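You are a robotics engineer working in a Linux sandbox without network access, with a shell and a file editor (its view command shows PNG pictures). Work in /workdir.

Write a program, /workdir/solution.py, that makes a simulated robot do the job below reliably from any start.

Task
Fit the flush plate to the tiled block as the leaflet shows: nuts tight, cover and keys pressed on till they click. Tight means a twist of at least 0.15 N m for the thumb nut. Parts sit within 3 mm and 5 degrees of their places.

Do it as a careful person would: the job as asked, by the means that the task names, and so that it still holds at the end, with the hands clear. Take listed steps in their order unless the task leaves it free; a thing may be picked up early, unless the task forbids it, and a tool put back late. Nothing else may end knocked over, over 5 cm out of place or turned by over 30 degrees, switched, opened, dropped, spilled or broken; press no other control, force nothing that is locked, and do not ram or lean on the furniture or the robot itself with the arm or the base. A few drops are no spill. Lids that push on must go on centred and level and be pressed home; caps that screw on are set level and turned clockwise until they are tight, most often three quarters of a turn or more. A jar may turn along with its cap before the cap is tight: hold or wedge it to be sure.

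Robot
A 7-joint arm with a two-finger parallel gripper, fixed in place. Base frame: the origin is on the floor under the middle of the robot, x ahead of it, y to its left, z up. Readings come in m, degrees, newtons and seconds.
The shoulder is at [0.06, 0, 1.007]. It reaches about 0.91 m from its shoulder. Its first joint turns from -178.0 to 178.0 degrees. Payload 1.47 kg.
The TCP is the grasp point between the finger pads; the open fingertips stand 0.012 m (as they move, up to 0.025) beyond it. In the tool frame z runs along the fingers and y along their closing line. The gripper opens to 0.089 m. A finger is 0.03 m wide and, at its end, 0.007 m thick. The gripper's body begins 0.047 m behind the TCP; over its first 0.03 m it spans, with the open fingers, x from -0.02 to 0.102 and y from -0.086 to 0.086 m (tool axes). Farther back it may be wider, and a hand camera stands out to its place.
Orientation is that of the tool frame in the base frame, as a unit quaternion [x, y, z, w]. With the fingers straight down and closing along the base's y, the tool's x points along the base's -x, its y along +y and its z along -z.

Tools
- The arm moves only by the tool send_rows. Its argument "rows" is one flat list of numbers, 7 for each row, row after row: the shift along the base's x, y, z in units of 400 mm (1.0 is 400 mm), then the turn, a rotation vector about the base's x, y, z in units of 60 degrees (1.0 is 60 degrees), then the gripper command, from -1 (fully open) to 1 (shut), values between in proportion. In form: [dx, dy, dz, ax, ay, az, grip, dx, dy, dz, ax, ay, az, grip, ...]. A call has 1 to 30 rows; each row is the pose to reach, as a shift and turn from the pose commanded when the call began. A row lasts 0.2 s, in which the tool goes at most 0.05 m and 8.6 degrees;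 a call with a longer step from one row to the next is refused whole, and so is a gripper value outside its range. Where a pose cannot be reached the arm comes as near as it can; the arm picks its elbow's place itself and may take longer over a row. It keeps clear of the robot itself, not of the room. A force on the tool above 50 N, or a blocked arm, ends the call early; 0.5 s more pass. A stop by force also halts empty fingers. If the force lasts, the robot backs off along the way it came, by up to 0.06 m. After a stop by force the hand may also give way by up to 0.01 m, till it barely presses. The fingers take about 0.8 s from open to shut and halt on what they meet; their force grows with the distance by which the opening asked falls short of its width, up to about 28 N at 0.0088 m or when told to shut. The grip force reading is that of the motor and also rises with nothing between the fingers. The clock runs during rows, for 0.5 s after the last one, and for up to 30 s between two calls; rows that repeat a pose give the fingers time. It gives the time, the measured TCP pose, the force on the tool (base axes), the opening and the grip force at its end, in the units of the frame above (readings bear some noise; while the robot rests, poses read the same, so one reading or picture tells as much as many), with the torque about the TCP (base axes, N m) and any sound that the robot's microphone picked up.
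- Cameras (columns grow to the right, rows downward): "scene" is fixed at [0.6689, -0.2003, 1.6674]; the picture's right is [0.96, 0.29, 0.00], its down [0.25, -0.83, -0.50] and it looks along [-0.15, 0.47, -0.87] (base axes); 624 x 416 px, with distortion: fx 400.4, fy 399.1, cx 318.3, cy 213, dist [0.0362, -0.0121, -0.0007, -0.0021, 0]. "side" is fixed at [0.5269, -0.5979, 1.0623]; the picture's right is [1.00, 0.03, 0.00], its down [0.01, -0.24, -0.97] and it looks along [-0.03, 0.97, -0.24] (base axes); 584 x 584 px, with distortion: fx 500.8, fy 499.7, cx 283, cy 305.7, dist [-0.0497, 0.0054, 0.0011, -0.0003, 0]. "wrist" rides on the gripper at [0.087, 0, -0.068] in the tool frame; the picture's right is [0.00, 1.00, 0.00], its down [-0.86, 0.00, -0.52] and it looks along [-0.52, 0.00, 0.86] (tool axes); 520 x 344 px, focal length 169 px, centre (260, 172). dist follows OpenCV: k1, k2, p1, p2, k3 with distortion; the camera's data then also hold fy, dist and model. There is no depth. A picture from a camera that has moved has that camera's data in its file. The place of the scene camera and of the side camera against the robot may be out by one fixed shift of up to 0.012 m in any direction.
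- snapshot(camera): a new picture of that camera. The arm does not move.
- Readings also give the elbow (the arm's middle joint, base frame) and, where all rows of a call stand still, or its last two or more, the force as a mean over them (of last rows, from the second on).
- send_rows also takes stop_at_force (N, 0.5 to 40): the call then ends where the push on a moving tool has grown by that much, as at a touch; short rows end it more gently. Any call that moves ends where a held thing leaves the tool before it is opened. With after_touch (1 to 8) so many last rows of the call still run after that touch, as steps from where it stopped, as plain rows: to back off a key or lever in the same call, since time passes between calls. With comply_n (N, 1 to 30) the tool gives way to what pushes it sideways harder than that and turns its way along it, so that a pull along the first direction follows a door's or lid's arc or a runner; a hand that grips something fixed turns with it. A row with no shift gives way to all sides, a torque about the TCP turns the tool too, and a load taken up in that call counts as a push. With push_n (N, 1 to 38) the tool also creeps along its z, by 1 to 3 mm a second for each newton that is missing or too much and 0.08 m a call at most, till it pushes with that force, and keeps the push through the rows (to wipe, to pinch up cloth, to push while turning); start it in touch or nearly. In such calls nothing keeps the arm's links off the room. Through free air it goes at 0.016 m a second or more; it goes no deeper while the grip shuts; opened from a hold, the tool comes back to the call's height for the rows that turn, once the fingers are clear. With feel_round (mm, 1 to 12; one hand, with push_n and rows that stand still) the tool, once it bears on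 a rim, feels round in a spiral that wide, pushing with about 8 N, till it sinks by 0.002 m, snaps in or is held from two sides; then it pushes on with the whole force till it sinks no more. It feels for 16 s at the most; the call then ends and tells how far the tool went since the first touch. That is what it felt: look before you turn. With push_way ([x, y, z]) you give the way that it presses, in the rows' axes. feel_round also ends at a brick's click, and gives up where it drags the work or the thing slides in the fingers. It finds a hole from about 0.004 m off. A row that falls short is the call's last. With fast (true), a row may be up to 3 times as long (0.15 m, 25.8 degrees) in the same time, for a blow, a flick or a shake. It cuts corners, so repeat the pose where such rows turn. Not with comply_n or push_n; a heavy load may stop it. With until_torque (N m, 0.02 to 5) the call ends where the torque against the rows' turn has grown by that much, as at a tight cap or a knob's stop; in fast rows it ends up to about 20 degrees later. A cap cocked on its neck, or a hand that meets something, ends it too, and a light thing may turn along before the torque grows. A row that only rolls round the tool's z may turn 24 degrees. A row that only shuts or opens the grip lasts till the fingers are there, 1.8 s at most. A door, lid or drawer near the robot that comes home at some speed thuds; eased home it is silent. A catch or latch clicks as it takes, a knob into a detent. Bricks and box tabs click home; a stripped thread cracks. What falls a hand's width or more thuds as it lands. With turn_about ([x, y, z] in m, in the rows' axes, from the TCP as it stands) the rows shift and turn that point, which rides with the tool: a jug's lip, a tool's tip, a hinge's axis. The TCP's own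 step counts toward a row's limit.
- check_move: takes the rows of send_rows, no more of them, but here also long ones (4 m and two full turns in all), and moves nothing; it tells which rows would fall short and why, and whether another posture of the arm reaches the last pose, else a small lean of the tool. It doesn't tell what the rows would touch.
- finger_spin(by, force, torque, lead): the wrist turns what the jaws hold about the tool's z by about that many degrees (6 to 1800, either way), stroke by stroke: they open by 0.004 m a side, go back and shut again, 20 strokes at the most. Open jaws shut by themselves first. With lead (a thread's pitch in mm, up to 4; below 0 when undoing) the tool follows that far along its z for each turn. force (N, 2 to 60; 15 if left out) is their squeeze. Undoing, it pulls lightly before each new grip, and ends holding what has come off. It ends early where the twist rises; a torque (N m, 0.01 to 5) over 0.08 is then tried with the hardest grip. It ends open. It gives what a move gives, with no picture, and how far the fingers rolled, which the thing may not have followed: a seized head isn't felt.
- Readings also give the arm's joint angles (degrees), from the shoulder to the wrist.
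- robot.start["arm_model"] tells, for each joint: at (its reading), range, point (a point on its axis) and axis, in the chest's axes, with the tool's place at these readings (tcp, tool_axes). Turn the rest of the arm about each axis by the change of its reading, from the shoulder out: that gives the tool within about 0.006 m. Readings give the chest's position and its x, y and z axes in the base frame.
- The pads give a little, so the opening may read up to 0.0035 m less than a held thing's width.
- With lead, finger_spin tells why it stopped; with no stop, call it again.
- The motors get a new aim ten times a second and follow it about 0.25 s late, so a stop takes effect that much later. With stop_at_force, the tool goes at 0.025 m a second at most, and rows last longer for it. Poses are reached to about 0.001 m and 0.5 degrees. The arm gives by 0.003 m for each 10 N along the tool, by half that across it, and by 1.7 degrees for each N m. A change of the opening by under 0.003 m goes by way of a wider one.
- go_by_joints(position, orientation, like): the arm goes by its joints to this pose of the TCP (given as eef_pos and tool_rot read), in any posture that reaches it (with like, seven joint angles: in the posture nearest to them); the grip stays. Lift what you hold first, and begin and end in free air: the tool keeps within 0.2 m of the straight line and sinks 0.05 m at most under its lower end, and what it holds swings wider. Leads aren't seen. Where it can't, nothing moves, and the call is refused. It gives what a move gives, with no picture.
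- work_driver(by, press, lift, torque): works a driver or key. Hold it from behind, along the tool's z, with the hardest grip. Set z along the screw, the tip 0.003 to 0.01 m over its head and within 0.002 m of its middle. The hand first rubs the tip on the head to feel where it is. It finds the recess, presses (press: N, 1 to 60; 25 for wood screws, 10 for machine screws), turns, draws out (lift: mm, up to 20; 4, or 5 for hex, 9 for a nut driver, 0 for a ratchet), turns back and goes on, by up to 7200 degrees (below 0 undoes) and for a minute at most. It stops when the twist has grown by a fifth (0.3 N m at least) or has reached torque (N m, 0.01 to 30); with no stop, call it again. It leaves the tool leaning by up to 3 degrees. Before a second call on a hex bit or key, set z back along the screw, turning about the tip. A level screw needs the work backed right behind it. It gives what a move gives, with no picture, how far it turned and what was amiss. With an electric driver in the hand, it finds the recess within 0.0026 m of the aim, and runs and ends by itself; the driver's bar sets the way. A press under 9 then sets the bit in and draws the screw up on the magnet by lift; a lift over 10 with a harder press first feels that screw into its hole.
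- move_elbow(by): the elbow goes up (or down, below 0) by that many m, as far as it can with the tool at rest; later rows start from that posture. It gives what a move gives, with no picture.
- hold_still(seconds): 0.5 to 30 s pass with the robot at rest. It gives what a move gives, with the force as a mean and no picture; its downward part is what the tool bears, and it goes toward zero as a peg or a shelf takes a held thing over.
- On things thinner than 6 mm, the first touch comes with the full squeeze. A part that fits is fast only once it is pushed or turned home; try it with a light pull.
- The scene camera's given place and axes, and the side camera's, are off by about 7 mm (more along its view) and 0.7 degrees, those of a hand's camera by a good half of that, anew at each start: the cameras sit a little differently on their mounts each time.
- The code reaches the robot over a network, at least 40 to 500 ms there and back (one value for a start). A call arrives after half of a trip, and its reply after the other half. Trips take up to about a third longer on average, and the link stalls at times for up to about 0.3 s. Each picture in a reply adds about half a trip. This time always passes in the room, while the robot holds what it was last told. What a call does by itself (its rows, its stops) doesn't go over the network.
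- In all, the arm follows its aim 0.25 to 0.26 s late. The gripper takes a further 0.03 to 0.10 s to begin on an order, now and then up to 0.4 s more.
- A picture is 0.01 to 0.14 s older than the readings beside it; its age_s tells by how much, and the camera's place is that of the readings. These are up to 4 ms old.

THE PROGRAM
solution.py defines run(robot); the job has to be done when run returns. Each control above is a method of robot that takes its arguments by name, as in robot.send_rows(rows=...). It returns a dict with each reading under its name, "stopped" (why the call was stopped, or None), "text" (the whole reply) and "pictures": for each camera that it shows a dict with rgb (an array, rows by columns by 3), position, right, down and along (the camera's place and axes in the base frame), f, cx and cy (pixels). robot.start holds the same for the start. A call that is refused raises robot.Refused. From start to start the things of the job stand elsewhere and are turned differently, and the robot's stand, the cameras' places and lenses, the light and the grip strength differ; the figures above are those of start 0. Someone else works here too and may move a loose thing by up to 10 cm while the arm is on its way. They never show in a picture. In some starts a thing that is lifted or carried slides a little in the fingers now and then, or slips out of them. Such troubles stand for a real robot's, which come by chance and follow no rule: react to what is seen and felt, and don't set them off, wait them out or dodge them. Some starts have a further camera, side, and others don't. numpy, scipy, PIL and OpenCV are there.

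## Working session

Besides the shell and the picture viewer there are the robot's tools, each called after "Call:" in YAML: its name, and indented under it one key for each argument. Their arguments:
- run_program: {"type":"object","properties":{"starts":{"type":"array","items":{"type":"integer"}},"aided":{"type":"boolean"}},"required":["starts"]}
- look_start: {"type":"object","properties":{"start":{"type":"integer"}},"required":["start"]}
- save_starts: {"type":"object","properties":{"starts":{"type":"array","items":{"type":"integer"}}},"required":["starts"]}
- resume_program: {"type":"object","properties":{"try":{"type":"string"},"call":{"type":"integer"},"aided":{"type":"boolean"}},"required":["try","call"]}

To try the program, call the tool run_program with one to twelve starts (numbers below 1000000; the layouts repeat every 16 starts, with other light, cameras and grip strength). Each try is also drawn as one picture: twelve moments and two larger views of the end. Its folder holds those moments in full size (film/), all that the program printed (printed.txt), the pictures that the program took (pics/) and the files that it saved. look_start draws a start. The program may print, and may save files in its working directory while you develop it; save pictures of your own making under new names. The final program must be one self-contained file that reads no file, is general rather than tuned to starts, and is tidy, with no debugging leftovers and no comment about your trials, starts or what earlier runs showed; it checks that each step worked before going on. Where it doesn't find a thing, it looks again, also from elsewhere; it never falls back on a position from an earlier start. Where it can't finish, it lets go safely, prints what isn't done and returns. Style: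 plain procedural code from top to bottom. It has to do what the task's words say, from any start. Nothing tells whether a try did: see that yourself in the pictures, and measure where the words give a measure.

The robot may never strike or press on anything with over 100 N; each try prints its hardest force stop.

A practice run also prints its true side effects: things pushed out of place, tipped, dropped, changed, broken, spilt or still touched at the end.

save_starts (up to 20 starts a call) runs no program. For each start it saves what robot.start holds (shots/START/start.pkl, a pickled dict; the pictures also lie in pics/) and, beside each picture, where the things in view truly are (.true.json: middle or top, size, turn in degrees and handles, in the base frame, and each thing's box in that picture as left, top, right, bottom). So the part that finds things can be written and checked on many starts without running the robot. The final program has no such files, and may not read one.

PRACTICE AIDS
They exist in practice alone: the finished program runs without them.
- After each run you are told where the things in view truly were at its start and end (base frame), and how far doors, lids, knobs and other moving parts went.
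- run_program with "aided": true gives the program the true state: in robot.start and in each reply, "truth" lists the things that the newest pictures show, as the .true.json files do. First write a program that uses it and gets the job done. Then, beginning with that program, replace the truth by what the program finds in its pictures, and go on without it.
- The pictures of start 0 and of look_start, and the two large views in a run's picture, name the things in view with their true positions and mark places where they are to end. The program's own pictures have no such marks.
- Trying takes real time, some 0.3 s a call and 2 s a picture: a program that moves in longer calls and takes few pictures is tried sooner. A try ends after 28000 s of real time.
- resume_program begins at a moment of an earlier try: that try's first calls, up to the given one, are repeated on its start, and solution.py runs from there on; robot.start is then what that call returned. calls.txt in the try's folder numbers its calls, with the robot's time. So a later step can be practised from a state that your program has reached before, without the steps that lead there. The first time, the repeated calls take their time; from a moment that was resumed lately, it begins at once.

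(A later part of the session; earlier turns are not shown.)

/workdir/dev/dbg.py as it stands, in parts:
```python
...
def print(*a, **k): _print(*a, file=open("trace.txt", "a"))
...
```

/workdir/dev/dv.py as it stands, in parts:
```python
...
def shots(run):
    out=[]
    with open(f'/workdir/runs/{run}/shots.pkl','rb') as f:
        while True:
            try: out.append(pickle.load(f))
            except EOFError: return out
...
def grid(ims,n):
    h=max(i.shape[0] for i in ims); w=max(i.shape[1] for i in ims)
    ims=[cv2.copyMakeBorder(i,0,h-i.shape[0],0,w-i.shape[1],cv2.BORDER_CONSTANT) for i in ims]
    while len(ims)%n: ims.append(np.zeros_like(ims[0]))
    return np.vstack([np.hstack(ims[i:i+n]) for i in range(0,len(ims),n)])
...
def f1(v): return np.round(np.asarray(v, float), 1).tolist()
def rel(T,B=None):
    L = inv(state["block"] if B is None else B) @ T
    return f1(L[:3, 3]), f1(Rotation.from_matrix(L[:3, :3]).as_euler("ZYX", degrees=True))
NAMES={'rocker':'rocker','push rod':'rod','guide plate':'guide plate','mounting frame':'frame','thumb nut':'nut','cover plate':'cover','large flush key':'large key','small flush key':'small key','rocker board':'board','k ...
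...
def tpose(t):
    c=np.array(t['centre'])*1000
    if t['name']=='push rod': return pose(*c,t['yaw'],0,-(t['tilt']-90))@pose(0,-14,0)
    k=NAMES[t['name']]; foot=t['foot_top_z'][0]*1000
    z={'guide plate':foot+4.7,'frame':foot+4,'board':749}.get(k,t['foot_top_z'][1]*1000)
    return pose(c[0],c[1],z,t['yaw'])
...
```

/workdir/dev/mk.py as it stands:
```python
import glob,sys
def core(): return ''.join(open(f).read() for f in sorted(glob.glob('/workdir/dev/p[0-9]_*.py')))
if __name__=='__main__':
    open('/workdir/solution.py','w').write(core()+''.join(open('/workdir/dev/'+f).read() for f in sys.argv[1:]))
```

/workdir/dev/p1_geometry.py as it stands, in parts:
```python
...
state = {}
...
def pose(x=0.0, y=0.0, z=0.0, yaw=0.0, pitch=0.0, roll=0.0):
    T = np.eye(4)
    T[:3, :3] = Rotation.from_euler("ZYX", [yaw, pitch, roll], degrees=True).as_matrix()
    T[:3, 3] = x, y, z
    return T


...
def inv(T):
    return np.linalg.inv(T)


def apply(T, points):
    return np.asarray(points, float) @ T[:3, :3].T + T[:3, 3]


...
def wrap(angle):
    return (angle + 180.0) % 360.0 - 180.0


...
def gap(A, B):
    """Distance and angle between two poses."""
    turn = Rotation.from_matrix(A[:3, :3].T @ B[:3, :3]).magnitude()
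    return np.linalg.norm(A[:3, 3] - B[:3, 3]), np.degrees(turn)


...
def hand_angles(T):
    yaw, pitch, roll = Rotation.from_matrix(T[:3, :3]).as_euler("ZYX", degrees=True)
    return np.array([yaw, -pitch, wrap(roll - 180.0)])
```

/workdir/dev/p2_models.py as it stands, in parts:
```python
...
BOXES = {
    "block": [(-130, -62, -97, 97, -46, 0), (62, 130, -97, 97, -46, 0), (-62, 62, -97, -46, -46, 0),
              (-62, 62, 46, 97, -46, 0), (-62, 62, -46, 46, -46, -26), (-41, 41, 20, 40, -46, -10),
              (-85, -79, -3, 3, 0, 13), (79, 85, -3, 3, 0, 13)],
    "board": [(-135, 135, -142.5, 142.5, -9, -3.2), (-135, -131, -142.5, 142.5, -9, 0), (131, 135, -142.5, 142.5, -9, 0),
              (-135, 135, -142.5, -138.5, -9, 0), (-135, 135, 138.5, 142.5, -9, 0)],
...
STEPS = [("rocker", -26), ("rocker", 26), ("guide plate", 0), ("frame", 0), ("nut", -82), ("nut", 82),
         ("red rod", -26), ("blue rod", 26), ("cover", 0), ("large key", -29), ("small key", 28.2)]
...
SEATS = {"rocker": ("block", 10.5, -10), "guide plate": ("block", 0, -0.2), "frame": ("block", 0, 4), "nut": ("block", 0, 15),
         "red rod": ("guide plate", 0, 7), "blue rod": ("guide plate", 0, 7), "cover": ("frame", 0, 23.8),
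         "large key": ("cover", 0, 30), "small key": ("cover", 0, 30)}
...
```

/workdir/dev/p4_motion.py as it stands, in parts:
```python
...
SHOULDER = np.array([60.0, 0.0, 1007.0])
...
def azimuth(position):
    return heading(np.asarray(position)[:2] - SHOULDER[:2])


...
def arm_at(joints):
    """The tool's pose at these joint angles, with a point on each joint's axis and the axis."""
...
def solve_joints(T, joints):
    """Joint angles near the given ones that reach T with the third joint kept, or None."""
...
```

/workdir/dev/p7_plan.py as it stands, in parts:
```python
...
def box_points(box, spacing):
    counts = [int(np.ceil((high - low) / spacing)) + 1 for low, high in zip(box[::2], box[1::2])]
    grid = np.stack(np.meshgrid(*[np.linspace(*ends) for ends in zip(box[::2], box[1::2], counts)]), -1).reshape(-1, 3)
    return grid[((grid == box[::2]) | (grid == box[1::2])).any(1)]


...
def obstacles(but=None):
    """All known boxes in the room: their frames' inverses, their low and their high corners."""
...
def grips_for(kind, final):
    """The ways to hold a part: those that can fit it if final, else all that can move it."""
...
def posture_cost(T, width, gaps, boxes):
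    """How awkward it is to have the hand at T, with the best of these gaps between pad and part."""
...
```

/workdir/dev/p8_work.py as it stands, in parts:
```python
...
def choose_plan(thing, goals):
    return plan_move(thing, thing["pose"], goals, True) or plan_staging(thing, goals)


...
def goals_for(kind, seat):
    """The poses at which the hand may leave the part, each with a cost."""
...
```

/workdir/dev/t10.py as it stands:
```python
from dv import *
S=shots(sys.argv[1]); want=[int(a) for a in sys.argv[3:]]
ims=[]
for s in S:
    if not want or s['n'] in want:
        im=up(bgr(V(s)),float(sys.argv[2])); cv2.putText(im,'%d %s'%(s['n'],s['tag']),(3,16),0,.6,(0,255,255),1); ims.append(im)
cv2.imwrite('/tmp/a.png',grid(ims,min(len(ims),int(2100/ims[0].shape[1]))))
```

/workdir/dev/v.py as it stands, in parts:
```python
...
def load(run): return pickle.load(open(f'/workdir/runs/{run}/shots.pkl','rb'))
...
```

```bash
cd /workdir/runs; sed -n 3,12p 022_start16/trace.txt | cut -c1-230; echo =====18;  cut -c1-230 022_start18/trace.txt | grep -v "truth rocker" | sed -n 3,60p
```

```text
#25 48s locate rocker [-92.2, -158.8, -30.1] [-105.1, 0.0, 0.0] 3 1.0 | tcp [-82.4, -196.0, 77.0] F [-0.6, 0.0, 0.2] w 88.7  
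#28 54s refit rocker [-92.4, -158.8, -30.5] [-105.1, -0.0, 1.8] 0.52 0.0 | tcp [-105.0, -156.0, 10.2] F [0.3, 1.7, -0.2] w 28.1  
#28 54s TROUBLE the rocker is not where it was | tcp [-105.0, -156.0, 10.2] F [0.3, 1.7, -0.2] w 28.1  
   truth rocker [-200.0, -53.7, -32.1] yaw -98.0 tilt 0 z [-40.0, -24.0] {}
   truth rocker [-38.1, -176.1, -38.1] yaw -105.0 tilt 0 z [-46.0, -30.0] {}
#34 61s locate rocker [-37.9, -175.8, -30.1] [-105.2, 0.0, 0.0] 2 0.09 | tcp [-86.6, -200.3, 74.2] F [0.2, 0.6, -0.7] w 88.7  
#36 63s locate rocker [-38.1, -175.7, -30.1] [-105.1, 0.0, -0.0] 2 1.0 | tcp [-36.4, -151.2, 77.4] F [0.8, 0.2, 0.0] w 88.7  
#39 68s refit rocker [-38.1, -175.7, -30.3] [-105.1, 0.3, 0.3] 1.0 1.0 | tcp [-49.6, -172.0, 8.9] F [-0.4, -0.1, 0.4] w 28.2  
#39 68s plan True 9.9 6 [90.0, -0.0, 0.0] [-0.0, -13.0, 12.0] [-26.0, 10.5, -10.0] [-0.0, 0.0, 0.0] | tcp [-49.6, -172.0, 8.9] F [-0.4, -0.1, 0.4] w 28.2  
#42 72s down [-50.6, -172.3, -18.3] [-15.1, 0.0, 180.0] | tcp [-50.7, -172.1, -18.5] F [-1.0, 1.0, 0.1] w 28.2  
=====18
#22 46s locate rocker [-117.1, -142.7, -30.1] [130.8, -0.0, 0.0] 3 0.88 | tcp [-102.4, -176.2, 76.9] F [-0.5, -1.0, -0.4] w 88.9  
#24 51s refit rocker [-117.0, -142.8, -30.8] [130.6, 0.4, 0.0] 0.96 1.0 | tcp [-108.8, -135.0, 9.1] F [-0.2, 0.7, 0.0] w 28.0  
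#24 51s plan True 9.99 6 [90.0, -0.0, 0.0] [-0.0, -13.0, 12.0] [-26.0, 10.5, -10.0] [-0.0, 0.0, 0.0] | tcp [-108.8, -135.0, 9.1] F [-0.2, 0.7, 0.0] w 28.0  
#28 55s down [-107.1, -134.4, -18.8] [-139.4, 0.0, 180.0] | tcp [-106.7, -134.2, -18.7] F [-0.4, -0.5, 0.0] w 28.0  
#32 62s hold q 0.88 shift [0.5, 0.3, -0.5] across 0.32 turn [-0.0, -0.3, -0.0] | tcp [-25.3, -0.9, 26.2] F [0.0, -0.7, 0.1] w 15.9  
#36 66s lowered [-26.1, 10.5, -11.8] [0.1, 0.1, 0.0] | tcp [-26.1, -2.9, 0.3] F [-0.5, -0.1, 0.8] w 15.9  
#42 72s measured rocker [-25.7, 10.7, -10.0] [0.1, -0.0, -0.1] 1.0 off [0.3, 0.2, -0.0] 0.14 0.06 | tcp [-4.7, -10.2, 42.7] F [0.1, -0.9, 0.2] w 89.3  
#44 75s locate rocker [-251.3, -188.4, -30.1] [55.4, -0.0, 0.0] 2 1.0 | tcp [-230.1, -218.1, 75.0] F [-1.3, 0.7, 1.0] w 89.3  
#46 77s refit rocker [-251.1, -188.5, -29.6] [55.5, 0.5, 0.7] 0.98 1.0 | tcp [-240.8, -198.6, 10.3] F [0.5, -0.5, -0.7] w 23.9  
#46 77s plan True 8.95 4 [90.0, -0.0, 0.0] [-0.0, -13.0, 12.0] [26.0, 10.5, -10.0] [-0.0, 0.0, 0.0] | tcp [-240.8, -198.6, 10.3] F [0.5, -0.5, -0.7] w 23.9  
#49 81s down [-240.4, -195.9, -17.6] [145.5, 0.0, 180.0] | tcp [-240.2, -195.9, -17.7] F [0.9, 0.0, -0.2] w 23.9  
#54 88s hold q 0.86 shift [0.5, 0.2, 0.1] across 0.48 turn [-0.0, -0.2, -0.0] | tcp [27.0, -3.5, 25.6] F [-0.3, 0.7, 0.0] w 15.6  
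#57 92s lowered [26.7, 10.8, -9.7] [-0.2, 0.1, 0.1] | tcp [26.6, -2.4, 2.2] F [0.0, 0.1, -0.2] w 15.6 stopped in row 5: the force on the tool  
#63 97s measured rocker [27.1, 11.0, -10.8] [-0.1, 0.2, -0.3] 0.99 off [1.1, 0.5, -0.8] 0.11 0.37 | tcp [45.4, -11.1, 43.3] F [0.1, -0.1, 0.1] w 88.9  
#65 100s locate guide plate [-378.8, -102.4, -35.9] [179.7, -0.0, 0.0] 2 0.98 | tcp [-355.5, -128.8, 79.6] F [1.1, -0.2, 1.0] w 88.9  
#68 104s refit guide plate [-378.4, -102.3, -36.4] [179.7, 0.1, 0.1] 0.99 0.98 | tcp [-378.6, -102.6, 19.0] F [0.1, 0.2, -0.6] w 22.4  
#68 104s plan True 8.2 6 [-90.0, -0.0, 0.0] [0.0, 0.0, 26.5] [-0.0, 0.0, -0.2] [180.0, 0.0, 0.0] | tcp [-378.6, -102.6, 19.0] F [0.1, 0.2, -0.6] w 22.4  
#71 107s down [-378.4, -102.3, -9.9] [89.7, 0.0, 180.0] | tcp [-378.4, -103.3, -10.0] F [0.6, 0.1, 0.2] w 22.4  
#75 113s hold q 1.0 shift [-0.5, 0.2, -0.4] across 0.66 turn [0.0, 0.0, 0.0] | tcp [2.7, -1.0, 40.1] F [0.2, 0.0, -0.6] w 10.0  
#79 116s lowered [0.2, 0.0, -1.3] [179.8, -0.0, 0.1] | tcp [0.3, -0.8, 25.4] F [-0.5, 0.5, -0.6] w 10.0  
#85 122s measured guide plate [0.6, -0.2, -0.8] [-0.2, 0.3, 0.3] 1.0 off [0.6, -0.2, -0.6] 0.16 0.38 | tcp [20.2, -21.2, 54.1] F [-0.2, -0.5, -0.4] w 88.7  
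   truth guide plate [-0.2, -0.3, 3.1] yaw 0.1 tilt 0 z [-5.0, 11.0] {}
   truth cover plate [294.6, 40.3, -27.9] yaw 0.1 tilt 0 z [-40.0, -16.0] {}
#87 125s locate frame [-319.2, 41.1, -36.0] [179.7, -0.0, 0.0] 2 0.98 | tcp [-300.0, 9.8, 78.6] F [-0.8, 0.7, -0.2] w 88.7  
#90 130s refit frame [-319.6, 41.2, -35.9] [179.6, 0.1, 0.3] 0.94 1.0 | tcp [-319.4, -8.1, 18.7] F [-0.6, 0.1, 0.1] w 23.6  
#90 130s plan True 9.33 6 [0.0, -0.0, 0.0] [0.0, 49.0, 26.5] [-0.0, 0.0, 4.0] [180.0, 0.0, 0.0] | tcp [-319.4, -8.1, 18.7] F [-0.6, 0.1, 0.1] w 23.6  
#95 135s down [-319.9, -7.8, -9.4] [179.6, 0.0, 180.0] | tcp [-319.5, -7.9, -10.0] F [-0.3, 0.2, 0.4] w 23.6  
#99 140s hold q 0.39 shift [0.9, 0.0, 2.7] across 2.55 turn [0.0, -0.2, 0.1] | tcp [0.6, -50.9, 52.5] F [-0.7, 0.6, -1.1] w 11.7  
#99 140s TROUBLE the frame has moved too far in the fingers | tcp [0.6, -50.9, 52.5] F [-0.7, 0.6, -1.1] w 11.7  
   truth mounting frame [10.5, -99.9, 30.1] yaw 0.1 tilt 0 z [22.0, 37.0] {}
#107 151s locate frame None 0 0.12 | tcp [-213.0, -154.9, 79.3] F [-0.3, 0.6, 0.0] w 88.6  
#129 185s TROUBLE the frame was not found | tcp [-394.4, -86.2, 131.8] F [-0.6, 0.5, -0.4] w 88.6  
   truth mounting frame [-309.7, -180.1, -31.9] yaw -59.9 tilt 9 z [-59.0, -5.0] {}
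#153 245s TROUBLE the frame was not found | tcp [-394.9, -90.1, 133.5] F [-0.2, 0.0, -0.7] w 88.6  
   truth mounting frame [-309.7, -180.1, -31.9] yaw -59.9 tilt 9 z [-59.0, -5.0] {}
#177 305s TROUBLE the frame was not found | tcp [-397.2, -87.7, 133.8] F [0.0, 0.0, 0.1] w 88.8  
   truth mounting frame [-309.7, -180.1, -31.9] yaw -59.9 tilt 9 z [-59.0, -5.0] {}
#203 366s TROUBLE the frame was not found | tcp [-393.5, -91.5, 133.5] F [0.8, -0.1, 0.7] w 89.1  
   truth mounting frame [-309.6, -180.1, -31.9] yaw -59.9 tilt 9 z [-59.0, -5.0] {}
#227 426s TROUBLE the frame was not found | tcp [-393.1, -91.6, 128.3] F [0.4, 0.1, 0.5] w 88.7  
   truth mounting frame [-309.7, -180.1, -31.8] yaw -59.9 tilt 9 z [-59.0, -5.0] {}
#251 485s TROUBLE the frame was not found | tcp [-395.0, -91.6, 129.7] F [0.2, 0.3, -0.3] w 88.7  
   truth mounting frame [-309.7, -180.1, -31.9] yaw -59.9 tilt 9 z [-59.0, -5.0] {}
#278 547s TROUBLE the frame was not found | tcp [-395.9, -91.6, 131.3] F [0.5, 0.0, 0.0] w 88.7  
   truth mounting frame [-309.7, -180.1, -31.9] yaw -59.9 tilt 9 z [-59.0, -5.0] {}
#302 607s TROUBLE the frame was not found | tcp [-396.7, -85.2, 129.7] F [-0.4, 1.0, -0.5] w 88.8  
   truth mounting frame [-309.7, -180.1, -31.8] yaw -59.9 tilt 9 z [-59.0, -5.0] {}
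#326 671s TROUBLE the frame was not found | tcp [-396.1, -91.1, 134.4] F [-0.7, -0.2, 0.7] w 88.8  
   truth mounting frame [-309.7, -180.1, -31.8] yaw -59.9 tilt 9 z [-59.0, -5.0] {}
Traceback (most recent call last):
  File "solution.py", line 1266, in run
    fit_part(kind, x); state["step"] += 1
    ~~~~~~~~^^^^^^^^^
  File "solution.py", line 1191, in fit_part
    raise Trouble(reason)
<run_path>.Trouble: the frame was not found
```

```bash
cd /workdir/runs; cut -c1-250 022_start19/trace.txt | grep -v "truth rocker" | grep -v "locate\|refit\| plan " | sed -n 3,42p
```

```text
#31 60s down [-83.9, -197.6, -18.6] [44.4, 0.0, 180.0] | tcp [-83.7, -197.2, -19.1] F [-0.3, -0.5, -0.3] w 28.4  
#35 65s hold q 0.91 shift [0.1, 0.2, -0.2] across 0.19 turn [0.0, 0.2, 0.1] | tcp [-26.5, -3.0, 23.9] F [0.1, -0.9, -1.0] w 15.9  
#37 68s lowered [-26.1, 10.6, -10.3] [0.0, -0.1, 0.2] | tcp [-26.1, -1.9, 1.2] F [-1.4, -1.7, 4.3] w 15.9  
#43 74s measured rocker [-25.7, 10.9, -9.9] [-0.2, 0.1, -0.1] 1.0 off [0.3, 0.4, 0.1] 0.19 0.17 | tcp [-6.9, -10.8, 44.1] F [0.1, -0.9, 0.4] w 88.7  
#54 91s down [-188.9, -114.1, -9.9] [-96.9, -10.0, -180.0] | tcp [-188.6, -113.9, -9.6] F [-0.8, -0.3, -0.2] w 28.3  
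#58 100s hold q 0.76 shift [0.2, 0.1, -0.4] across 0.13 turn [-0.0, 0.4, 0.0] | tcp [26.1, -5.8, 27.9] F [-0.1, -0.2, 0.5] w 16.0  
#60 103s lowered [25.6, 10.7, -9.8] [-0.0, 0.1, 0.2] | tcp [25.6, -5.9, 4.6] F [-0.7, 1.6, 1.4] w 16.0  
#66 108s measured rocker [26.1, 10.7, -10.3] [-0.0, -0.2, 0.0] 0.99 off [0.1, 0.2, -0.3] 0.03 0.19 | tcp [43.0, -13.4, 43.5] F [1.0, 0.6, -0.3] w 88.7  
#73 119s down [-367.2, -101.7, -9.7] [88.1, 0.0, 180.0] | tcp [-367.0, -101.9, -10.1] F [0.1, 0.0, -0.1] w 22.3  
#77 125s hold q 1.0 shift [0.2, 0.0, -0.2] across 0.02 turn [0.1, -0.2, 0.1] | tcp [-0.4, -0.1, 39.6] F [0.3, -0.1, -0.1] w 10.0  
#80 128s lowered [0.2, -0.0, 3.5] [179.8, 0.0, -0.1] | tcp [0.1, -0.3, 29.6] F [-0.3, -0.1, -0.1] w 10.0 stopped in row 2: the force on the tool  
#82 129s hold q 1.0 shift [0.2, -0.1, -0.2] across 0.08 turn [0.4, -0.1, 0.1] | tcp [0.0, 0.1, 37.1] F [-0.8, 0.1, -0.3] w 10.0  
#85 133s lowered [0.2, 0.6, 3.8] [179.8, 0.1, -0.3] | tcp [0.1, 0.2, 29.9] F [0.2, 0.5, 0.5] w 10.0 stopped in row 3: the force on the tool  
#86 142s felt [-0.7, -0.0, -1.1] [-179.9, 0.3, 0.5] 0]] stopped in row 2: it sank and bears again, or is held from two sides; the commanded pose is now the measured one | tcp [-0.8, -0.0, 25.0] F [-0.3, 0.4, 4.9] w 10.0 stopped in row 2: it sank and 
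#92 147s measured guide plate [-0.5, 0.4, -0.5] [-0.1, 0.3, 0.3] 0.99 off [-0.5, 0.4, -0.3] 0.05 0.41 | tcp [18.0, -22.6, 53.8] F [0.2, 0.1, -0.2] w 88.3  
   truth guide plate [-1.5, 0.7, 2.9] yaw 0.1 tilt 0 z [-5.0, 11.0] {}
   truth cover plate [294.7, 40.1, -28.1] yaw 0.1 tilt 0 z [-40.0, -16.0] {}
#100 159s down [-306.0, -9.0, -9.5] [178.1, 0.0, 180.0] | tcp [-305.8, -8.7, -9.0] F [0.7, -0.4, 0.2] w 23.9  
#104 167s hold q 1.0 shift [0.7, 0.1, 0.3] across 0.77 turn [0.0, -0.0, 0.2] | tcp [1.0, 49.2, 51.1] F [0.0, -0.9, -0.4] w 12.1  
#104 167s SLID | tcp [1.0, 49.2, 51.1] F [0.0, -0.9, -0.4] w 12.1  
#106 170s lowered [0.0, 0.4, 3.6] [0.1, 0.1, 0.1] | tcp [-0.7, 49.5, 30.7] F [-1.3, -0.6, 1.0] w 12.1  
#112 178s measured frame [0.3, 0.4, 3.7] [0.2, 0.1, 0.1] 0.95 off [0.3, 0.4, -0.3] 0.17 0.14 | tcp [18.1, -22.7, 59.2] F [0.1, -0.5, 0.4] w 88.5  
   truth mounting frame [-0.2, 0.7, 6.9] yaw -179.9 tilt 0 z [0.0, 15.0] {}
#119 188s down [125.3, -194.0, -19.1] [85.1, 0.0, 180.0] | tcp [125.3, -193.6, -19.0] F [0.2, 0.2, 0.0] w 35.9  
#123 193s hold q 1.0 shift [-0.5, 0.1, 0.2] across 0.27 turn [0.0, 1.5, -0.0] | tcp [-81.4, -0.1, 46.7] F [-0.5, -0.1, -0.5] w 23.9  
#127 198s lowered [-82.5, -0.0, 21.1] [59.9, 0.1, -0.0] | tcp [-82.4, -0.1, 37.0] F [0.2, -0.4, 0.2] w 23.9 stopped in row 2: the force on the tool  
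#128 258s spun 1080.0 18.08 | tcp [-82.5, 0.4, 34.1] F [-0.2, -0.2, -0.0] w 35.8  
#129 260s TROUBLE the arm was stopped (the force on the tool passed its limit at 51 N (the readings are from after the stop); the commanded pose is now the measured one) | tcp [-82.5, 2.0, 27.6] F [-3.1, -1.2, 7.7] w 33.1 the force on the tool passed
   truth thumb nut [-81.4, -0.1, 25.9] yaw -28.9 tilt 0 z [20.0, 31.0] {}
   truth thumb nut [292.2, -187.6, -41.1] yaw -72.9 tilt 0 z [-46.0, -35.0] {}
#148 297s down [292.2, -187.2, -18.7] [85.1, 0.0, -180.0] | tcp [292.5, -187.4, -18.7] F [-0.6, -0.5, -0.6] w 36.4  
#152 303s hold q 0.85 shift [-0.6, 0.1, -0.8] across 0.96 turn [-0.0, -0.3, 0.0] | tcp [-82.6, 0.3, 47.4] F [0.2, 1.4, -0.6] w 22.2  
#152 303s SLID | tcp [-82.6, 0.3, 47.4] F [0.2, 1.4, -0.6] w 22.2  
#156 307s lowered [-82.0, 0.4, 28.9] [89.9, 0.1, 0.2] | tcp [-82.3, 0.8, 44.2] F [0.3, -0.2, 1.5] w 22.2 stopped in row 2: the force on the tool  
#158 308s hold q 0.93 shift [-0.3, 0.0, 0.2] across 0.06 turn [0.0, -0.2, 0.0] | tcp [-82.7, 0.0, 45.1] F [-0.2, -0.2, 0.8] w 22.2  
#160 311s lowered [-82.3, 0.8, 28.6] [90.0, 0.1, 0.2] | tcp [-82.7, 1.2, 43.9] F [-0.2, 0.1, -0.3] w 22.2 stopped in row 2: the force on the tool  
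#161 328s felt [-81.7, 3.5, 28.6] [89.3, -0.1, 0.1] 1, -0.0001, 1.0]] stops so far: 1, the hardest at 51 N | tcp [-82.1, 3.8, 43.9] F [-0.1, -0.4, 5.9] w 22.2  
#163 330s hold q 0.96 shift [-0.3, 0.0, 0.2] across 0.07 turn [0.0, -0.3, 0.0] | tcp [-81.2, 0.8, 45.7] F [0.4, 0.4, -0.3] w 22.2  
#167 334s lowered [-81.7, 0.9, 28.5] [90.2, 0.0, 0.1] | tcp [-82.1, 1.2, 43.8] F [-0.2, 0.2, 0.5] w 22.2 stopped in row 2: the force on the tool  
#168 351s felt [-80.9, 0.9, 28.6] [89.0, 0.3, 0.0] 1, -0.0002, 1.0]] stops so far: 1, the hardest at 51 N | tcp [-81.3, 1.3, 43.9] F [-0.2, -0.4, 6.0] w 22.2  
```

```bash
cd /workdir/dev; python3 t10.py 022_start18 1.3 87 90 99 107; sed -n '/^#90 /,/^#100 /p' ../runs/022_start18/log.txt | sed 's/joint angles.*chest axes[^|]*|//' | cut -c1-330
```

```text
#90 snapshot {'camera': 'wrist'} [frame]
#91 send_rows {'rows': 1} [frame]
   time_s: 131.1 | eef_pos: [0.2249, 0.6693, 0.8047] | tool_rot: [0.386, 0.923, 0.0, 0.001] | force: [0.0, -0.3, -0.8] | torque: [0.02, -0.05, -0.01] | width: 0.0236 | grasp_force: 0.1 | joint angles: [73.4, 55.6, 5.0, 60.0, -4.7, 64.6, -56.4] | elbow: [0.1334, 0.2624, 1.128] | joints allow a turn about the tool's z of: [250.0, 
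#92 go_by_joints {'position': [0.2248471873896616, 0.6699176001230895, 0.7925233067245792], 'like': [73.4, 55.6, 5.0, 60.0, -4.7, 64.6, -56.4], 'orientation': [0.3860360897901467, 0.9224836786521124, 5.648583421634925e-17, 2.363789308584317e-17]} [frame]
   time_s: 131.9 | eef_pos: [0.2254, 0.6703, 0.7931] | tool_rot: [0.386, 0.923, -0.001, 0.001] | force: [0.3, 0.1, 0.4] | torque: [-0.02, 0.0, 0.0] | width: 0.0236 | grasp_force: 0.0 | joint angles: [73.4, 56.9, 5.1, 59.7, -4.8, 63.7, -56.3] | elbow: [0.1335, 0.2647, 1.122] | chest position: [-0.0, -0.0001, 1.007] | chest axes: 
#93 go_by_joints {'position': [0.2248471873896616, 0.6699176001230895, 0.7925233067245792], 'like': [73.4, 56.9, 5.1, 59.7, -4.8, 63.7, -56.3], 'orientation': [0.3860360897901467, 0.9224836786521124, 5.648583421634925e-17, 2.363789308584317e-17]} [frame]
   time_s: 132.8 | eef_pos: [0.2255, 0.6701, 0.7929] | tool_rot: [0.386, 0.923, 0.0, 0.001] | force: [-0.2, -0.2, -0.4] | torque: [0.01, -0.01, 0.0] | width: 0.0236 | grasp_force: 0.1 | joint angles: [73.4, 56.8, 5.1, 59.9, -4.8, 63.6, -56.3] | elbow: [0.1374, 0.2645, 1.1257] | chest position: [-0.0, -0.0001, 1.007] | chest axes
#94 go_by_joints {'position': [0.2248471873896616, 0.6699176001230895, 0.7925233067245792], 'like': [73.4, 56.8, 5.1, 59.9, -4.8, 63.6, -56.3], 'orientation': [0.3860360897901467, 0.9224836786521124, 5.648583421634925e-17, 2.363789308584317e-17]} [frame]
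   time_s: 133.6 | eef_pos: [0.2255, 0.6701, 0.7929] | tool_rot: [0.386, 0.923, 0.0, 0.001] | force: [-0.4, 0.4, 0.9] | torque: [-0.02, -0.01, 0.0] | width: 0.0236 | grasp_force: 0.0 | joint angles: [73.4, 56.8, 5.1, 59.9, -4.8, 63.6, -56.3] | elbow: [0.1374, 0.2645, 1.1257] | chest position: [-0.0, -0.0001, 1.007] | chest axes:
#95 send_rows {'rows': 5, 'stop_at_force': 5} [frame]
   time_s: 135.2 | eef_pos: [0.225, 0.6696, 0.7759] | tool_rot: [0.386, 0.923, 0.0, 0.001] | force: [-0.3, 0.2, 0.4] | torque: [0.03, 0.02, 0.01] | width: 0.0236 | grasp_force: 0.0 | joint angles: [73.3, 58.0, 5.1, 60.6, -5.0, 61.7, -56.2] | elbow: [0.1327, 0.2656, 1.1178] | joints allow a turn about the tool's z of: [250.0, -13
#96 send_rows {'rows': 1} [frame]
   time_s: 136.4 | eef_pos: [0.2251, 0.6696, 0.7758] | tool_rot: [0.386, 0.923, 0.0, 0.001] | force: [0.6, -0.3, -0.6] | mean force: [0.08, -0.12, 0.12] | torque: [0.09, 0.01, -0.02] | width: 0.0117 | grasp_force: 28.4 | joint angles: [73.3, 58.0, 5.1, 60.7, -5.0, 61.6, -56.2] | elbow: [0.1327, 0.2656, 1.1178] | joints allow a t
#97 send_rows {'rows': 2} [frame]
   time_s: 137.4 | eef_pos: [0.2251, 0.67, 0.7901] | tool_rot: [0.386, 0.923, 0.0, 0.001] | force: [0.5, -0.3, -0.9] | torque: [0.02, -0.03, -0.01] | width: 0.0117 | grasp_force: 27.8 | joint angles: [73.3, 56.9, 5.3, 60.2, -5.1, 63.2, -56.2] | elbow: [0.1316, 0.2666, 1.122] | joints allow a turn about the tool's z of: [250.0, -
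#98 send_rows {'rows': 11} [frame]
   time_s: 140.2 | eef_pos: [0.4207, 0.4126, 0.8384] | tool_rot: [0.386, 0.923, 0.001, 0.001] | force: [-0.7, 0.6, -1.1] | torque: [0.03, -0.05, 0.03] | width: 0.0117 | grasp_force: 28.2 | joint angles: [45.0, 23.4, 4.3, 108.4, -2.4, 48.2, -84.1] | elbow: [0.1752, 0.1193, 1.2551] | joints allow a turn about the tool's z of: [300
#99 snapshot {'camera': 'wrist'} [frame]
#100 send_rows {'rows': 3} [frame]
```

View /tmp/a.png

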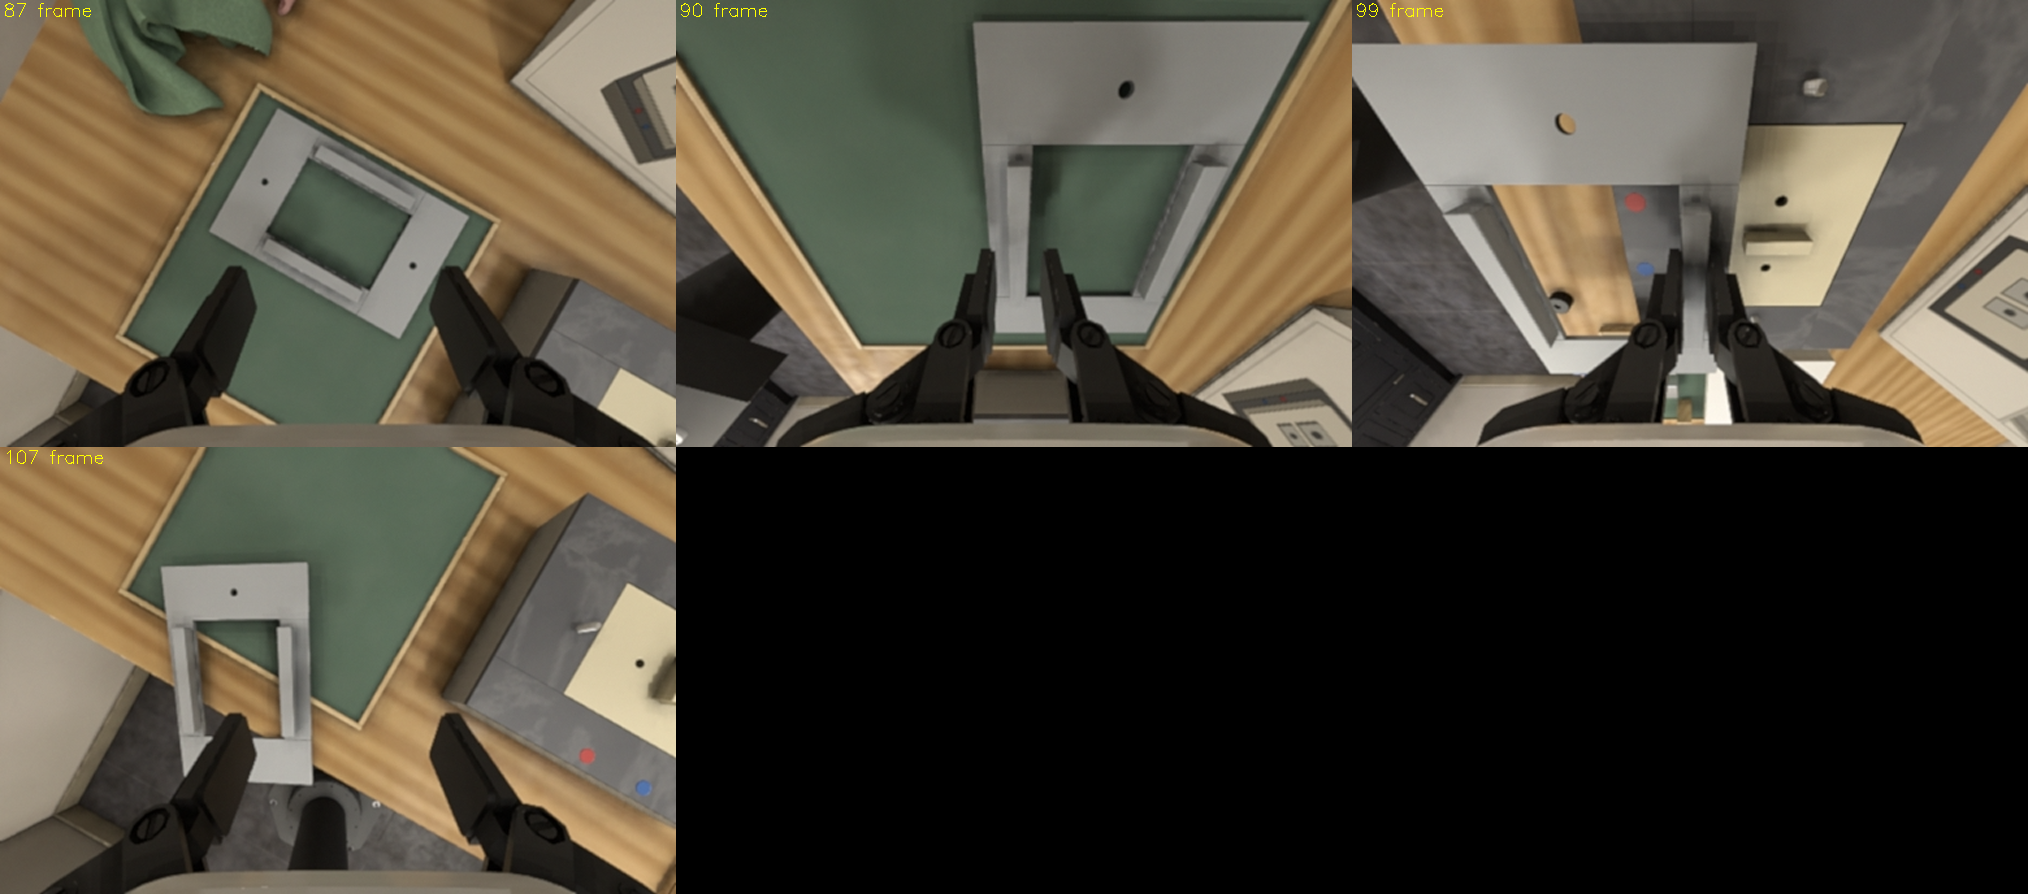

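```bash
cd /workdir/dev; cat > t11.py <<'E'
from dv import *
S=shots('022_start17'); s=[s for s in S if s['n']==48][0]; state.update(s['st'])
print(state['arm']['range'])
th=[t for t in state['things'] if t['kind']=='rocker' and not t['fitted']][0]
print(th['pose'])
boxes=obstacles(th)
for g in grips_for('rocker',False):
    T=th['pose']@g['pose']
    outward=azimuth(T[:3,3])
    js=[solve_joints(T,np.array([outward,25,0,110,0,b,-wrap(hand_angles(T)[0]-outward)])) for b in (50.,-40.)]
    print(f1(hand_angles(T)),f1(T[:3,3]),posture_cost(T,16,(2.5,4,6),boxes),[None if j is None else (f1(j),round(np.linalg.norm(arm_at(j)[1][5]-SHOULDER))) for j in js][0])
E
python3 t11.py | cut -c1-200 | awk 'NR<7 || NR%3==0'; grep -h "joint angles" ../runs/0*/log.txt | sed 's/.*joint angles: \[\([^]]*\)\].*/\1/' | python3 -c "
import sys,numpy as np
A=np.array([[float(x) for x in l.split(',')] for l in sys.stdin if l.count(',')==6]); print(len(A),A.min(0),A.max(0))"
```

```text
[[-175.0, 175.0], [-116.0, 118.0], [-175.0, 175.0], [-3.0, 181.0], [-175.0, 175.0], [-95.0, 178.0], [-175.0, 175.0]]
[[ -1.     0.02   0.   319.45]
 [ -0.02  -1.     0.    94.75]
 [  0.     0.     1.   756.02]
 [  0.     0.     0.     1.  ]]
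[-88.6, -0.0, 0.0] [319.2, 103.7, 768.0] (inf, 4) ([21.8, -9.3, 0.0, 167.6, -0.0, 21.7, 110.5], 203)
[-88.6, 10.0, 0.0] [319.2, 107.1, 770.2] (inf, 4) ([25.9, -7.0, 0.0, 163.3, -19.0, 29.1, 131.7], 226)
[-88.6, -10.0, 0.0] [319.3, 100.4, 770.2] (inf, 2.5) ([19.6, -10.7, 0.0, 169.0, 27.7, 20.8, 82.3], 196)
[-88.6, 18.0, 0.0] [319.1, 108.2, 771.4] (inf, 4) ([30.7, -3.9, 0.0, 159.0, -26.6, 37.0, 142.4], 248)
[-88.6, -18.0, 0.0] [319.3, 99.3, 771.4] (inf, 2.5) ([15.9, -10.4, 0.0, 168.1, 45.8, 24.6, 62.2], 201)
[-88.6, 28.0, -0.0] [319.1, 107.6, 772.1] (inf, 4) ([36.5, 1.4, 0.0, 153.5, -31.8, 46.8, 151.5], 276)
[-88.6, -28.0, 0.0] [319.3, 99.9, 772.1] (inf, 2.5) ([8.6, -8.1, 0.0, 166.1, 59.3, 32.8, 43.4], 211)
[-88.6, 40.0, 0.0] [319.1, 109.7, 771.8] (inf, 4) ([43.0, 9.8, 0.0, 145.9, -34.3, 58.5, 158.9], 313)
[91.4, -0.0, 0.0] [319.2, 103.7, 768.0] (inf, 4) ([21.8, -9.3, 0.0, 167.6, -0.0, 21.7, -69.5], 203)
[91.4, 10.0, 0.0] [319.3, 100.4, 770.2] (inf, 2.5) ([19.6, -10.7, 0.0, 169.0, 27.7, 20.8, -97.7], 196)
[91.4, -10.0, 0.0] [319.2, 107.1, 770.2] (inf, 4) ([25.9, -7.0, 0.0, 163.3, -19.0, 29.1, -48.3], 226)
[91.4, 18.0, 0.0] [319.3, 99.3, 771.4] (inf, 2.5) ([15.9, -10.4, 0.0, 168.1, 45.8, 24.6, -117.8], 201)
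[91.4, -18.0, 0.0] [319.1, 108.2, 771.4] (inf, 4) ([30.7, -3.9, 0.0, 159.0, -26.6, 37.0, -37.6], 248)
[91.4, 28.0, 0.0] [319.3, 99.9, 772.1] (inf, 2.5) ([8.6, -8.1, 0.0, 166.1, 59.3, 32.8, -136.6], 211)
[91.4, -28.0, 0.0] [319.1, 107.6, 772.1] (inf, 4) ([36.5, 1.4, 0.0, 153.5, -31.8, 46.8, -28.5], 276)
[91.4, 40.0, 0.0] [319.4, 97.8, 771.8] (inf, 4) ([-2.7, -2.6, 0.0, 163.3, 65.1, 45.0, -152.1], 226)
1479 [-160.5  -61.4  -57.2   25.9 -129.1  -82.  -159.1] [108.4  73.8 157.  169.3  67.   79.7 175.5]
```

```bash
cd /workdir/dev; cat t9.py; echo ------; cat t8.py | head -40; ls ../runs | grep 009; ls ../shots
```

```text
from dv import *
state.update(pickle.load(open('/workdir/runs/016_start16/state_low_189.pkl','rb')))
t=state['things'][9]; boxes=obstacles(t)
for g in grips_for('red rod',True):
    print(f1(hand_angles(g['pose'])),f1(g['pose'][:3,3]))
    for goal,e in seats('red rod',-26)[:5]:
        T=goal@g['pose']; j=posture_for(T)
        print('   ',rel(goal)[1][0],round(clearance(apply(T,hand_points(18)),boxes),1),None if j is None else j.round())
------
from dv import *
for r in ['009_start%d'%i for i in (17,20,21,22,24,25,27,28,29,30,31)]:
    S=shots(r); out=[]
    B=S[-1]['st']['block']; k=0
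    for i,s in enumerate(S):
        if s['tag']!='survey': continue
        tg=apply(B,((-300,-60,190,420)[k],-130,-46)); k+=1
        T=camera_on(tg,280,azimuth(tg),31); e=s['st']['tool'][:3,3]-T[:3,3]
        if np.linalg.norm(e)<25: out.append('%d:%s'%(np.linalg.norm(T[:3,3]-S[i-1]['st']['tool'][:3,3]),f1(e)))
    print(r,*out)
009_start17
009_start18
009_start20
009_start21
009_start22
009_start24
009_start25
009_start27
009_start28
009_start29
009_start30
009_start31
0
1
10
11
12
13
14
15
2
3
4
5
6
7
8
9
```

```bash
cd /workdir/dev; cat t7.py | head -60; python3 - <<'E'
import json,glob
for f in sorted(glob.glob('/workdir/shots/1/pics/*.true.json'))[:1]:
    d=json.load(open(f)); print(f); 
    for t in d if isinstance(d,list) else d.get('things',d): print(t)
E
```

```text
from dv import *
RUNS=['009_start%d'%i for i in (17,20,21,22,24,25,27,28,29,30,31)]
ims=[]
for r in RUNS:
    S=[s for s in shots(r) if s['tag']]; Vs=[V(s) for s in S]; TT=truths(S)
    state['boards']=[tpose(t) for t in TT if 'board' in t['name']]
    for t in TT:
        if t['name']!='push rod': continue
        c=np.array(t['centre'])*1000
        for v in sorted(Vs,key=lambda v:np.linalg.norm(v['camera'][:2,3]-c[:2]))[:3:2]:
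            F=sorted([(f,k) for k in('red rod','blue rod') for f in spot(v,k,c,15,2)],key=lambda x:-x[0][0])
            p=project(v,c); k=F[0][1] if F else 'red rod'
            for w in (v,tinted(v,k)):
                im=up(bgr(w),4)
                if F: q,T,sc=F[0][0]; draw(im,v,T,silhouette(v,T,ROD,1),4,(0,255,0))
                im=cv2.getRectSubPix(im,(160,160),(float(p[0]*4),float(p[1]*4)))
                if F: cv2.putText(im,'%.2f %.2f %.1f'%(q,sc,np.linalg.norm(apply(T,(0,14,0))[:2]-c[:2])),(2,15),0,.5,(0,255,255))
                ims.append(im)
cv2.imwrite('/tmp/a.png',grid(ims,12))
/workdir/shots/1/pics/000_scene.true.json
{'name': 'rocker', 'centre': [0.319, 0.096, 0.748], 'size': [0.03, 0.059, 0.016], 'yaw': -179.0, 'tilt': 0, 'foot_top_z': [0.74, 0.756], 'box': [180, 159, 199, 178]}
{'name': 'push rod', 'centre': [0.381, -0.4, 0.753], 'size': [0.014, 0.014, 0.042], 'yaw': -8.0, 'tilt': 91, 'foot_top_z': [0.745, 0.761], 'box': [327, 273, 341, 290]}
{'name': 'rocker', 'centre': [0.349, -0.029, 0.748], 'size': [0.03, 0.059, 0.016], 'yaw': -7.0, 'tilt': 0, 'foot_top_z': [0.74, 0.756], 'box': [216, 179, 234, 201]}
{'name': 'push rod', 'centre': [0.297, -0.569, 0.747], 'size': [0.014, 0.014, 0.042], 'yaw': -79.0, 'tilt': 91, 'foot_top_z': [0.739, 0.755], 'box': [349, 359, 366, 381]}
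{'name': 'guide plate', 'centre': [0.393, 0.24, 0.754], 'size': [0.134, 0.102, 0.016], 'yaw': -88.0, 'tilt': 0, 'foot_top_z': [0.746, 0.762], 'box': [158, 111, 216, 150]}
{'name': 'mounting frame', 'centre': [0.538, 0.187, 0.753], 'size': [0.211, 0.136, 0.015], 'yaw': -88.0, 'tilt': 0, 'foot_top_z': [0.746, 0.761], 'box': [201, 94, 283, 147]}
{'name': 'thumb nut', 'centre': [0.297, -0.365, 0.745], 'size': [0.024, 0.024, 0.011], 'yaw': 27.0, 'tilt': 0, 'foot_top_z': [0.74, 0.751], 'box': [285, 287, 297, 300]}
{'name': 'thumb nut', 'centre': [0.377, -0.359, 0.751], 'size': [0.024, 0.024, 0.011], 'yaw': 20.0, 'tilt': 0, 'foot_top_z': [0.746, 0.757], 'box': [313, 263, 325, 275]}
{'name': 'cover plate', 'centre': [0.53, -0.4, 0.758], 'size': [0.22, 0.145, 0.024], 'yaw': -90.0, 'tilt': 0, 'foot_top_z': [0.746, 0.77], 'box': [328, 197, 446, 297]}
{'name': 'large flush key', 'centre': [0.334, -0.196, 0.748], 'size': [0.051, 0.064, 0.016], 'yaw': -35.0, 'tilt': 0, 'foot_top_z': [0.74, 0.756], 'box': [247, 220, 271, 247]}
{'name': 'small flush key', 'centre': [0.546, -0.594, 0.748], 'size': [0.037, 0.064, 0.016], 'yaw': -113.0, 'tilt': 0, 'foot_top_z': [0.74, 0.756], 'box': [439, 289, 478, 316]}
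{'name': 'rocker board', 'centre': [0.476, 0.185, 0.744], 'size': [0.27, 0.285, 0.009], 'yaw': -88.0, 'tilt': 0, 'foot_top_z': [0.74, 0.749], 'box': [153, 88, 294, 178]}
{'name': 'tiled block', 'centre': [0.49, -0.105, 0.769], 'size': [0.26, 0.194, 0.059], 'yaw': -90.0, 'tilt': 0, 'foot_top_z': [0.74, 0.799], 'box': [227, 129, 354, 233]}
```

```bash
cd /workdir/dev; cat > lay.py <<'E'
from dv import *
BASE=pickle.load(open('/workdir/runs/022_start17/'+[f for f in sorted(__import__('os').listdir('/workdir/runs/022_start17')) if f.startswith('state_step0')][0],'rb'))
def layout(k):
    T={}
    for f in glob.glob(f'/workdir/shots/{k}/pics/*.true.json'):
        for t in json.load(open(f)): T[t['name'],tuple(t['centre'])]=t
    for r in glob.glob(f'/workdir/runs/009_start{k+16}/shots.pkl'):
        for s in shots(r.split('/')[3])[:3]:
            for t in s['truth'] or []:
                if not any(n==t['name'] and np.linalg.norm(np.array(c)-t['centre'])<0.01 for n,c in T): T[t['name'],tuple(t['centre'])]=t
    T=list(T.values())
    state.update(BASE)
    b=[t for t in T if t['name']=='tiled block'][0]
    B=pose(b['centre'][0]*1000,b['centre'][1]*1000,786,b['yaw'])
    if B[:2,1]@B[:2,3]<0: B=B@pose(yaw=180)
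    things=[]; rods=['red rod','blue rod']
    for t in T:
        if t['name'] in NAMES:
            kind=rods.pop(0) if t['name']=='push rod' else NAMES[t['name']]
            things.append(dict(kind=kind,pose=tpose(t),fitted=False))
    boards=[t for t in things if t['kind']=='board']
    for x in (-295,295):
        if not any(abs(apply(inv(B),t['pose'][:3,3])[0]-x)<100 for t in boards): things.append(dict(kind='board',pose=B@pose(x,-20,-37),fitted=False))
    kb=max([t for t in things if t['kind']=='board'],key=lambda t:apply(inv(B),t['pose'][:3,3])[0])
    L=inv(B)@kb['pose']
    things.append(dict(kind='holder',pose=B@pose(L[0,3]+85,L[1,3]-45,-10),fitted=False))
    state.update(block=B,table=740.,things=things,held=None)
    return things
if __name__=='__main__':
  for k in map(int,sys.argv[1:]):
    things=layout(k); out=[]
    for kind,x in STEPS:
        loose=[t for t in things if t['kind']==kind and not t['fitted']]
        base,y,z=SEATS[kind]; seat=state['block']@pose(x,y,z,roll=-90*kind.endswith('rod'))
        if not loose: out.append(kind+':MISSING'); continue
        th=min(loose,key=lambda t:gap(t['pose'],seat)[0])
        for flip in ((0,180) if kind.endswith('rod') else (0,)):
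            th['pose']=th['pose']@pose(0,14,0)@pose(yaw=flip)@pose(0,-14,0)
            t0=time.time()
            try:
                p=choose_plan(th,goals_for(kind,seat)); r='%s%.0f'%('' if p['final'] else 'S',p['cost'])
            except Trouble: r='FAIL%s'%(rel(th['pose']),)
            out.append(kind[:3]+':'+r+('(%.0fs)'%(time.time()-t0) if time.time()-t0>3 else ''))
        th.update(pose=seat,fitted=True)
    print(k,*out,flush=True)
E
(python3 lay.py 0 1 2 3 4 5 6 7 > /tmp/o1 &  python3 lay.py 8 9 10 11 12 13 14 15 > /tmp/o2; wait); cat /tmp/o1 /tmp/o2
```

```text
Traceback (most recent call last):
  File "/workdir/dev/lay.py", line 31, in <module>
    things=layout(k); out=[]
  File "/workdir/dev/lay.py", line 6, in layout
    for t in json.load(open(f)): T[t['name'],tuple(t['centre'])]=t
                                   ~^^^^^^^^
TypeError: string indices must be integers, not 'str'
Traceback (most recent call last):
  File "/workdir/dev/lay.py", line 31, in <module>
    things=layout(k); out=[]
  File "/workdir/dev/lay.py", line 6, in layout
    for t in json.load(open(f)): T[t['name'],tuple(t['centre'])]=t
                                   ~^^^^^^^^
TypeError: string indices must be integers, not 'str'
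```

```bash
cd /workdir/dev; sed -i "s/for t in json.load(open(f)): T/for t in json.load(open(f))['things']: T/" lay.py; (python3 lay.py 0 1 2 3 4 5 6 7 > /tmp/o1 &  python3 lay.py 8 9 10 11 12 13 14 15 > /tmp/o2; wait); cat /tmp/o1 /tmp/o2
```

```text
8 roc:11 roc:11 gui:8 fra:9 nut:8 nut:8 red:FAIL([151.7, 80.8, -38.8], [156.0, 0.0, -1.0])(13s) red:FAIL([140.3, 55.2, -39.2], [-24.0, 0.0, 1.0])(13s) blu:S35(3s) blu:29 cov:9 lar:9 sma:9
9 roc:S18 roc:11 gui:8 fra:9 nut:S21(5s) nut:8 red:S30(4s) red:22 blu:20 blu:19 cov:9 lar:10 sma:10
10 roc:9 roc:11 gui:8 fra:9 nut:S19(5s) nut:8 red:22 red:23 blu:21 blu:24 cov:9 lar:10 sma:S19
11 roc:9 roc:S30 gui:8 fra:9 nut:8 nut:8 red:22 red:25 blu:S32 blu:S33(3s) cov:9 lar:10 sma:9
12 roc:11 roc:9 gui:8 fra:9 nut:8 nut:FAIL([444.1, -72.1, -35.0], [-32.0, 0.0, 0.0])(22s) red:S29(3s) red:S32(3s) blu:S29(4s) blu:S32(3s) cov:9 lar:10 sma:10
13 roc:11 roc:9 gui:8 fra:10 nut:S21(5s) nut:8 red:S32 red:S31 blu:FAIL([139.1, -71.6, -38.8], [175.0, 0.0, -1.0])(11s) blu:FAIL([136.7, -99.5, -39.2], [-5.0, 0.0, 1.0])(12s) cov:9 lar:9 sma:10
14 roc:9 roc:11 gui:8 fra:9 nut:S20(5s) nut:S21(6s) red:S31(3s) red:S31(4s) blu:S33(3s) blu:S30(4s) cov:10 lar:9 sma:9
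15 roc:12 roc:12 gui:8 fra:9 nut:S20(5s) nut:8 red:S31(4s) red:21 blu:S31(4s) blu:22 cov:9 lar:S20 sma:10Traceback (most recent call last):
  File "/workdir/dev/lay.py", line 31, in <module>
    things=layout(k); out=[]
  File "/workdir/dev/lay.py", line 13, in layout
    b=[t for t in T if t['name']=='tiled block'][0]
      ~~~~~~~~~~~~~~~~~~~~~~~~~~~~~~~~~~~~~~~~~~^^^
IndexError: list index out of range
```

```bash
cd /workdir/dev; python3 - <<'E'
import re
s=open('lay.py').read()
s=s.replace("    T=list(T.values())\n","    for r in glob.glob(f'/workdir/runs/022_start{k+16}/shots.pkl'):\n        for s in shots(r.split('/')[3])[:10]:\n            for t in s['truth'] or []:\n                if not any(n==t['name'] and np.linalg.norm(np.array(c)-t['centre'])<0.01 for n,c in T): T[t['name'],tuple(t['centre'])]=t\n    T=list(T.values())\n")
open('lay.py','w').write(s)
E
cat > lay2.py <<'E'
from lay import *
L={}
ims=[]
def topmap(things,k=0.55):
    im=np.full((int(430*k),int(1100*k),3),255,np.uint8); B=state['block']
    P=lambda p:(np.c_[(p[:,0]+520)*k,(170-p[:,1])*k]).round().astype(np.int32)
    for T,kind in [(B,'block')]+[(t['pose'],t['kind']) for t in things if t['pose'] is not None]:
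        for b in BOXES[kind]:
            c=apply(inv(B)@T,box_points(b,999)); h=cv2.convexHull(P(c))
            cv2.polylines(im,[h],True,{'red rod':(0,0,255),'blue rod':(255,0,0),'board':(0,160,0),'nut':(200,0,200)}.get(kind,(0,0,0)),1)
    s=P(apply(inv(B),SHOULDER)[None])[0]
    for r in (280,660): cv2.circle(im,tuple(s.tolist()),int(r*k),(180,180,180),1)
    return im
if __name__=='__main__':
    for k in range(16):
        try: th=layout(k)
        except IndexError: print(k,'no block'); continue
        im=topmap(th); cv2.putText(im,str(k),(5,20),0,.7,(0,0,0),2); ims.append(im); L[k]=(state['block'],th)
        print(k,len(th),end='; ')
    pickle.dump(L,open('layouts.pkl','wb'))
    cv2.imwrite('/tmp/a.png',grid(ims,3))
E
python3 lay2.py
```

```text
0 14; 1 14; 2 14; 3 14; 4 14; 5 14; 6 14; 7 14; 8 14; 9 14; 10 14; 11 14; 12 14; 13 14; 14 14; 15 14; 
```

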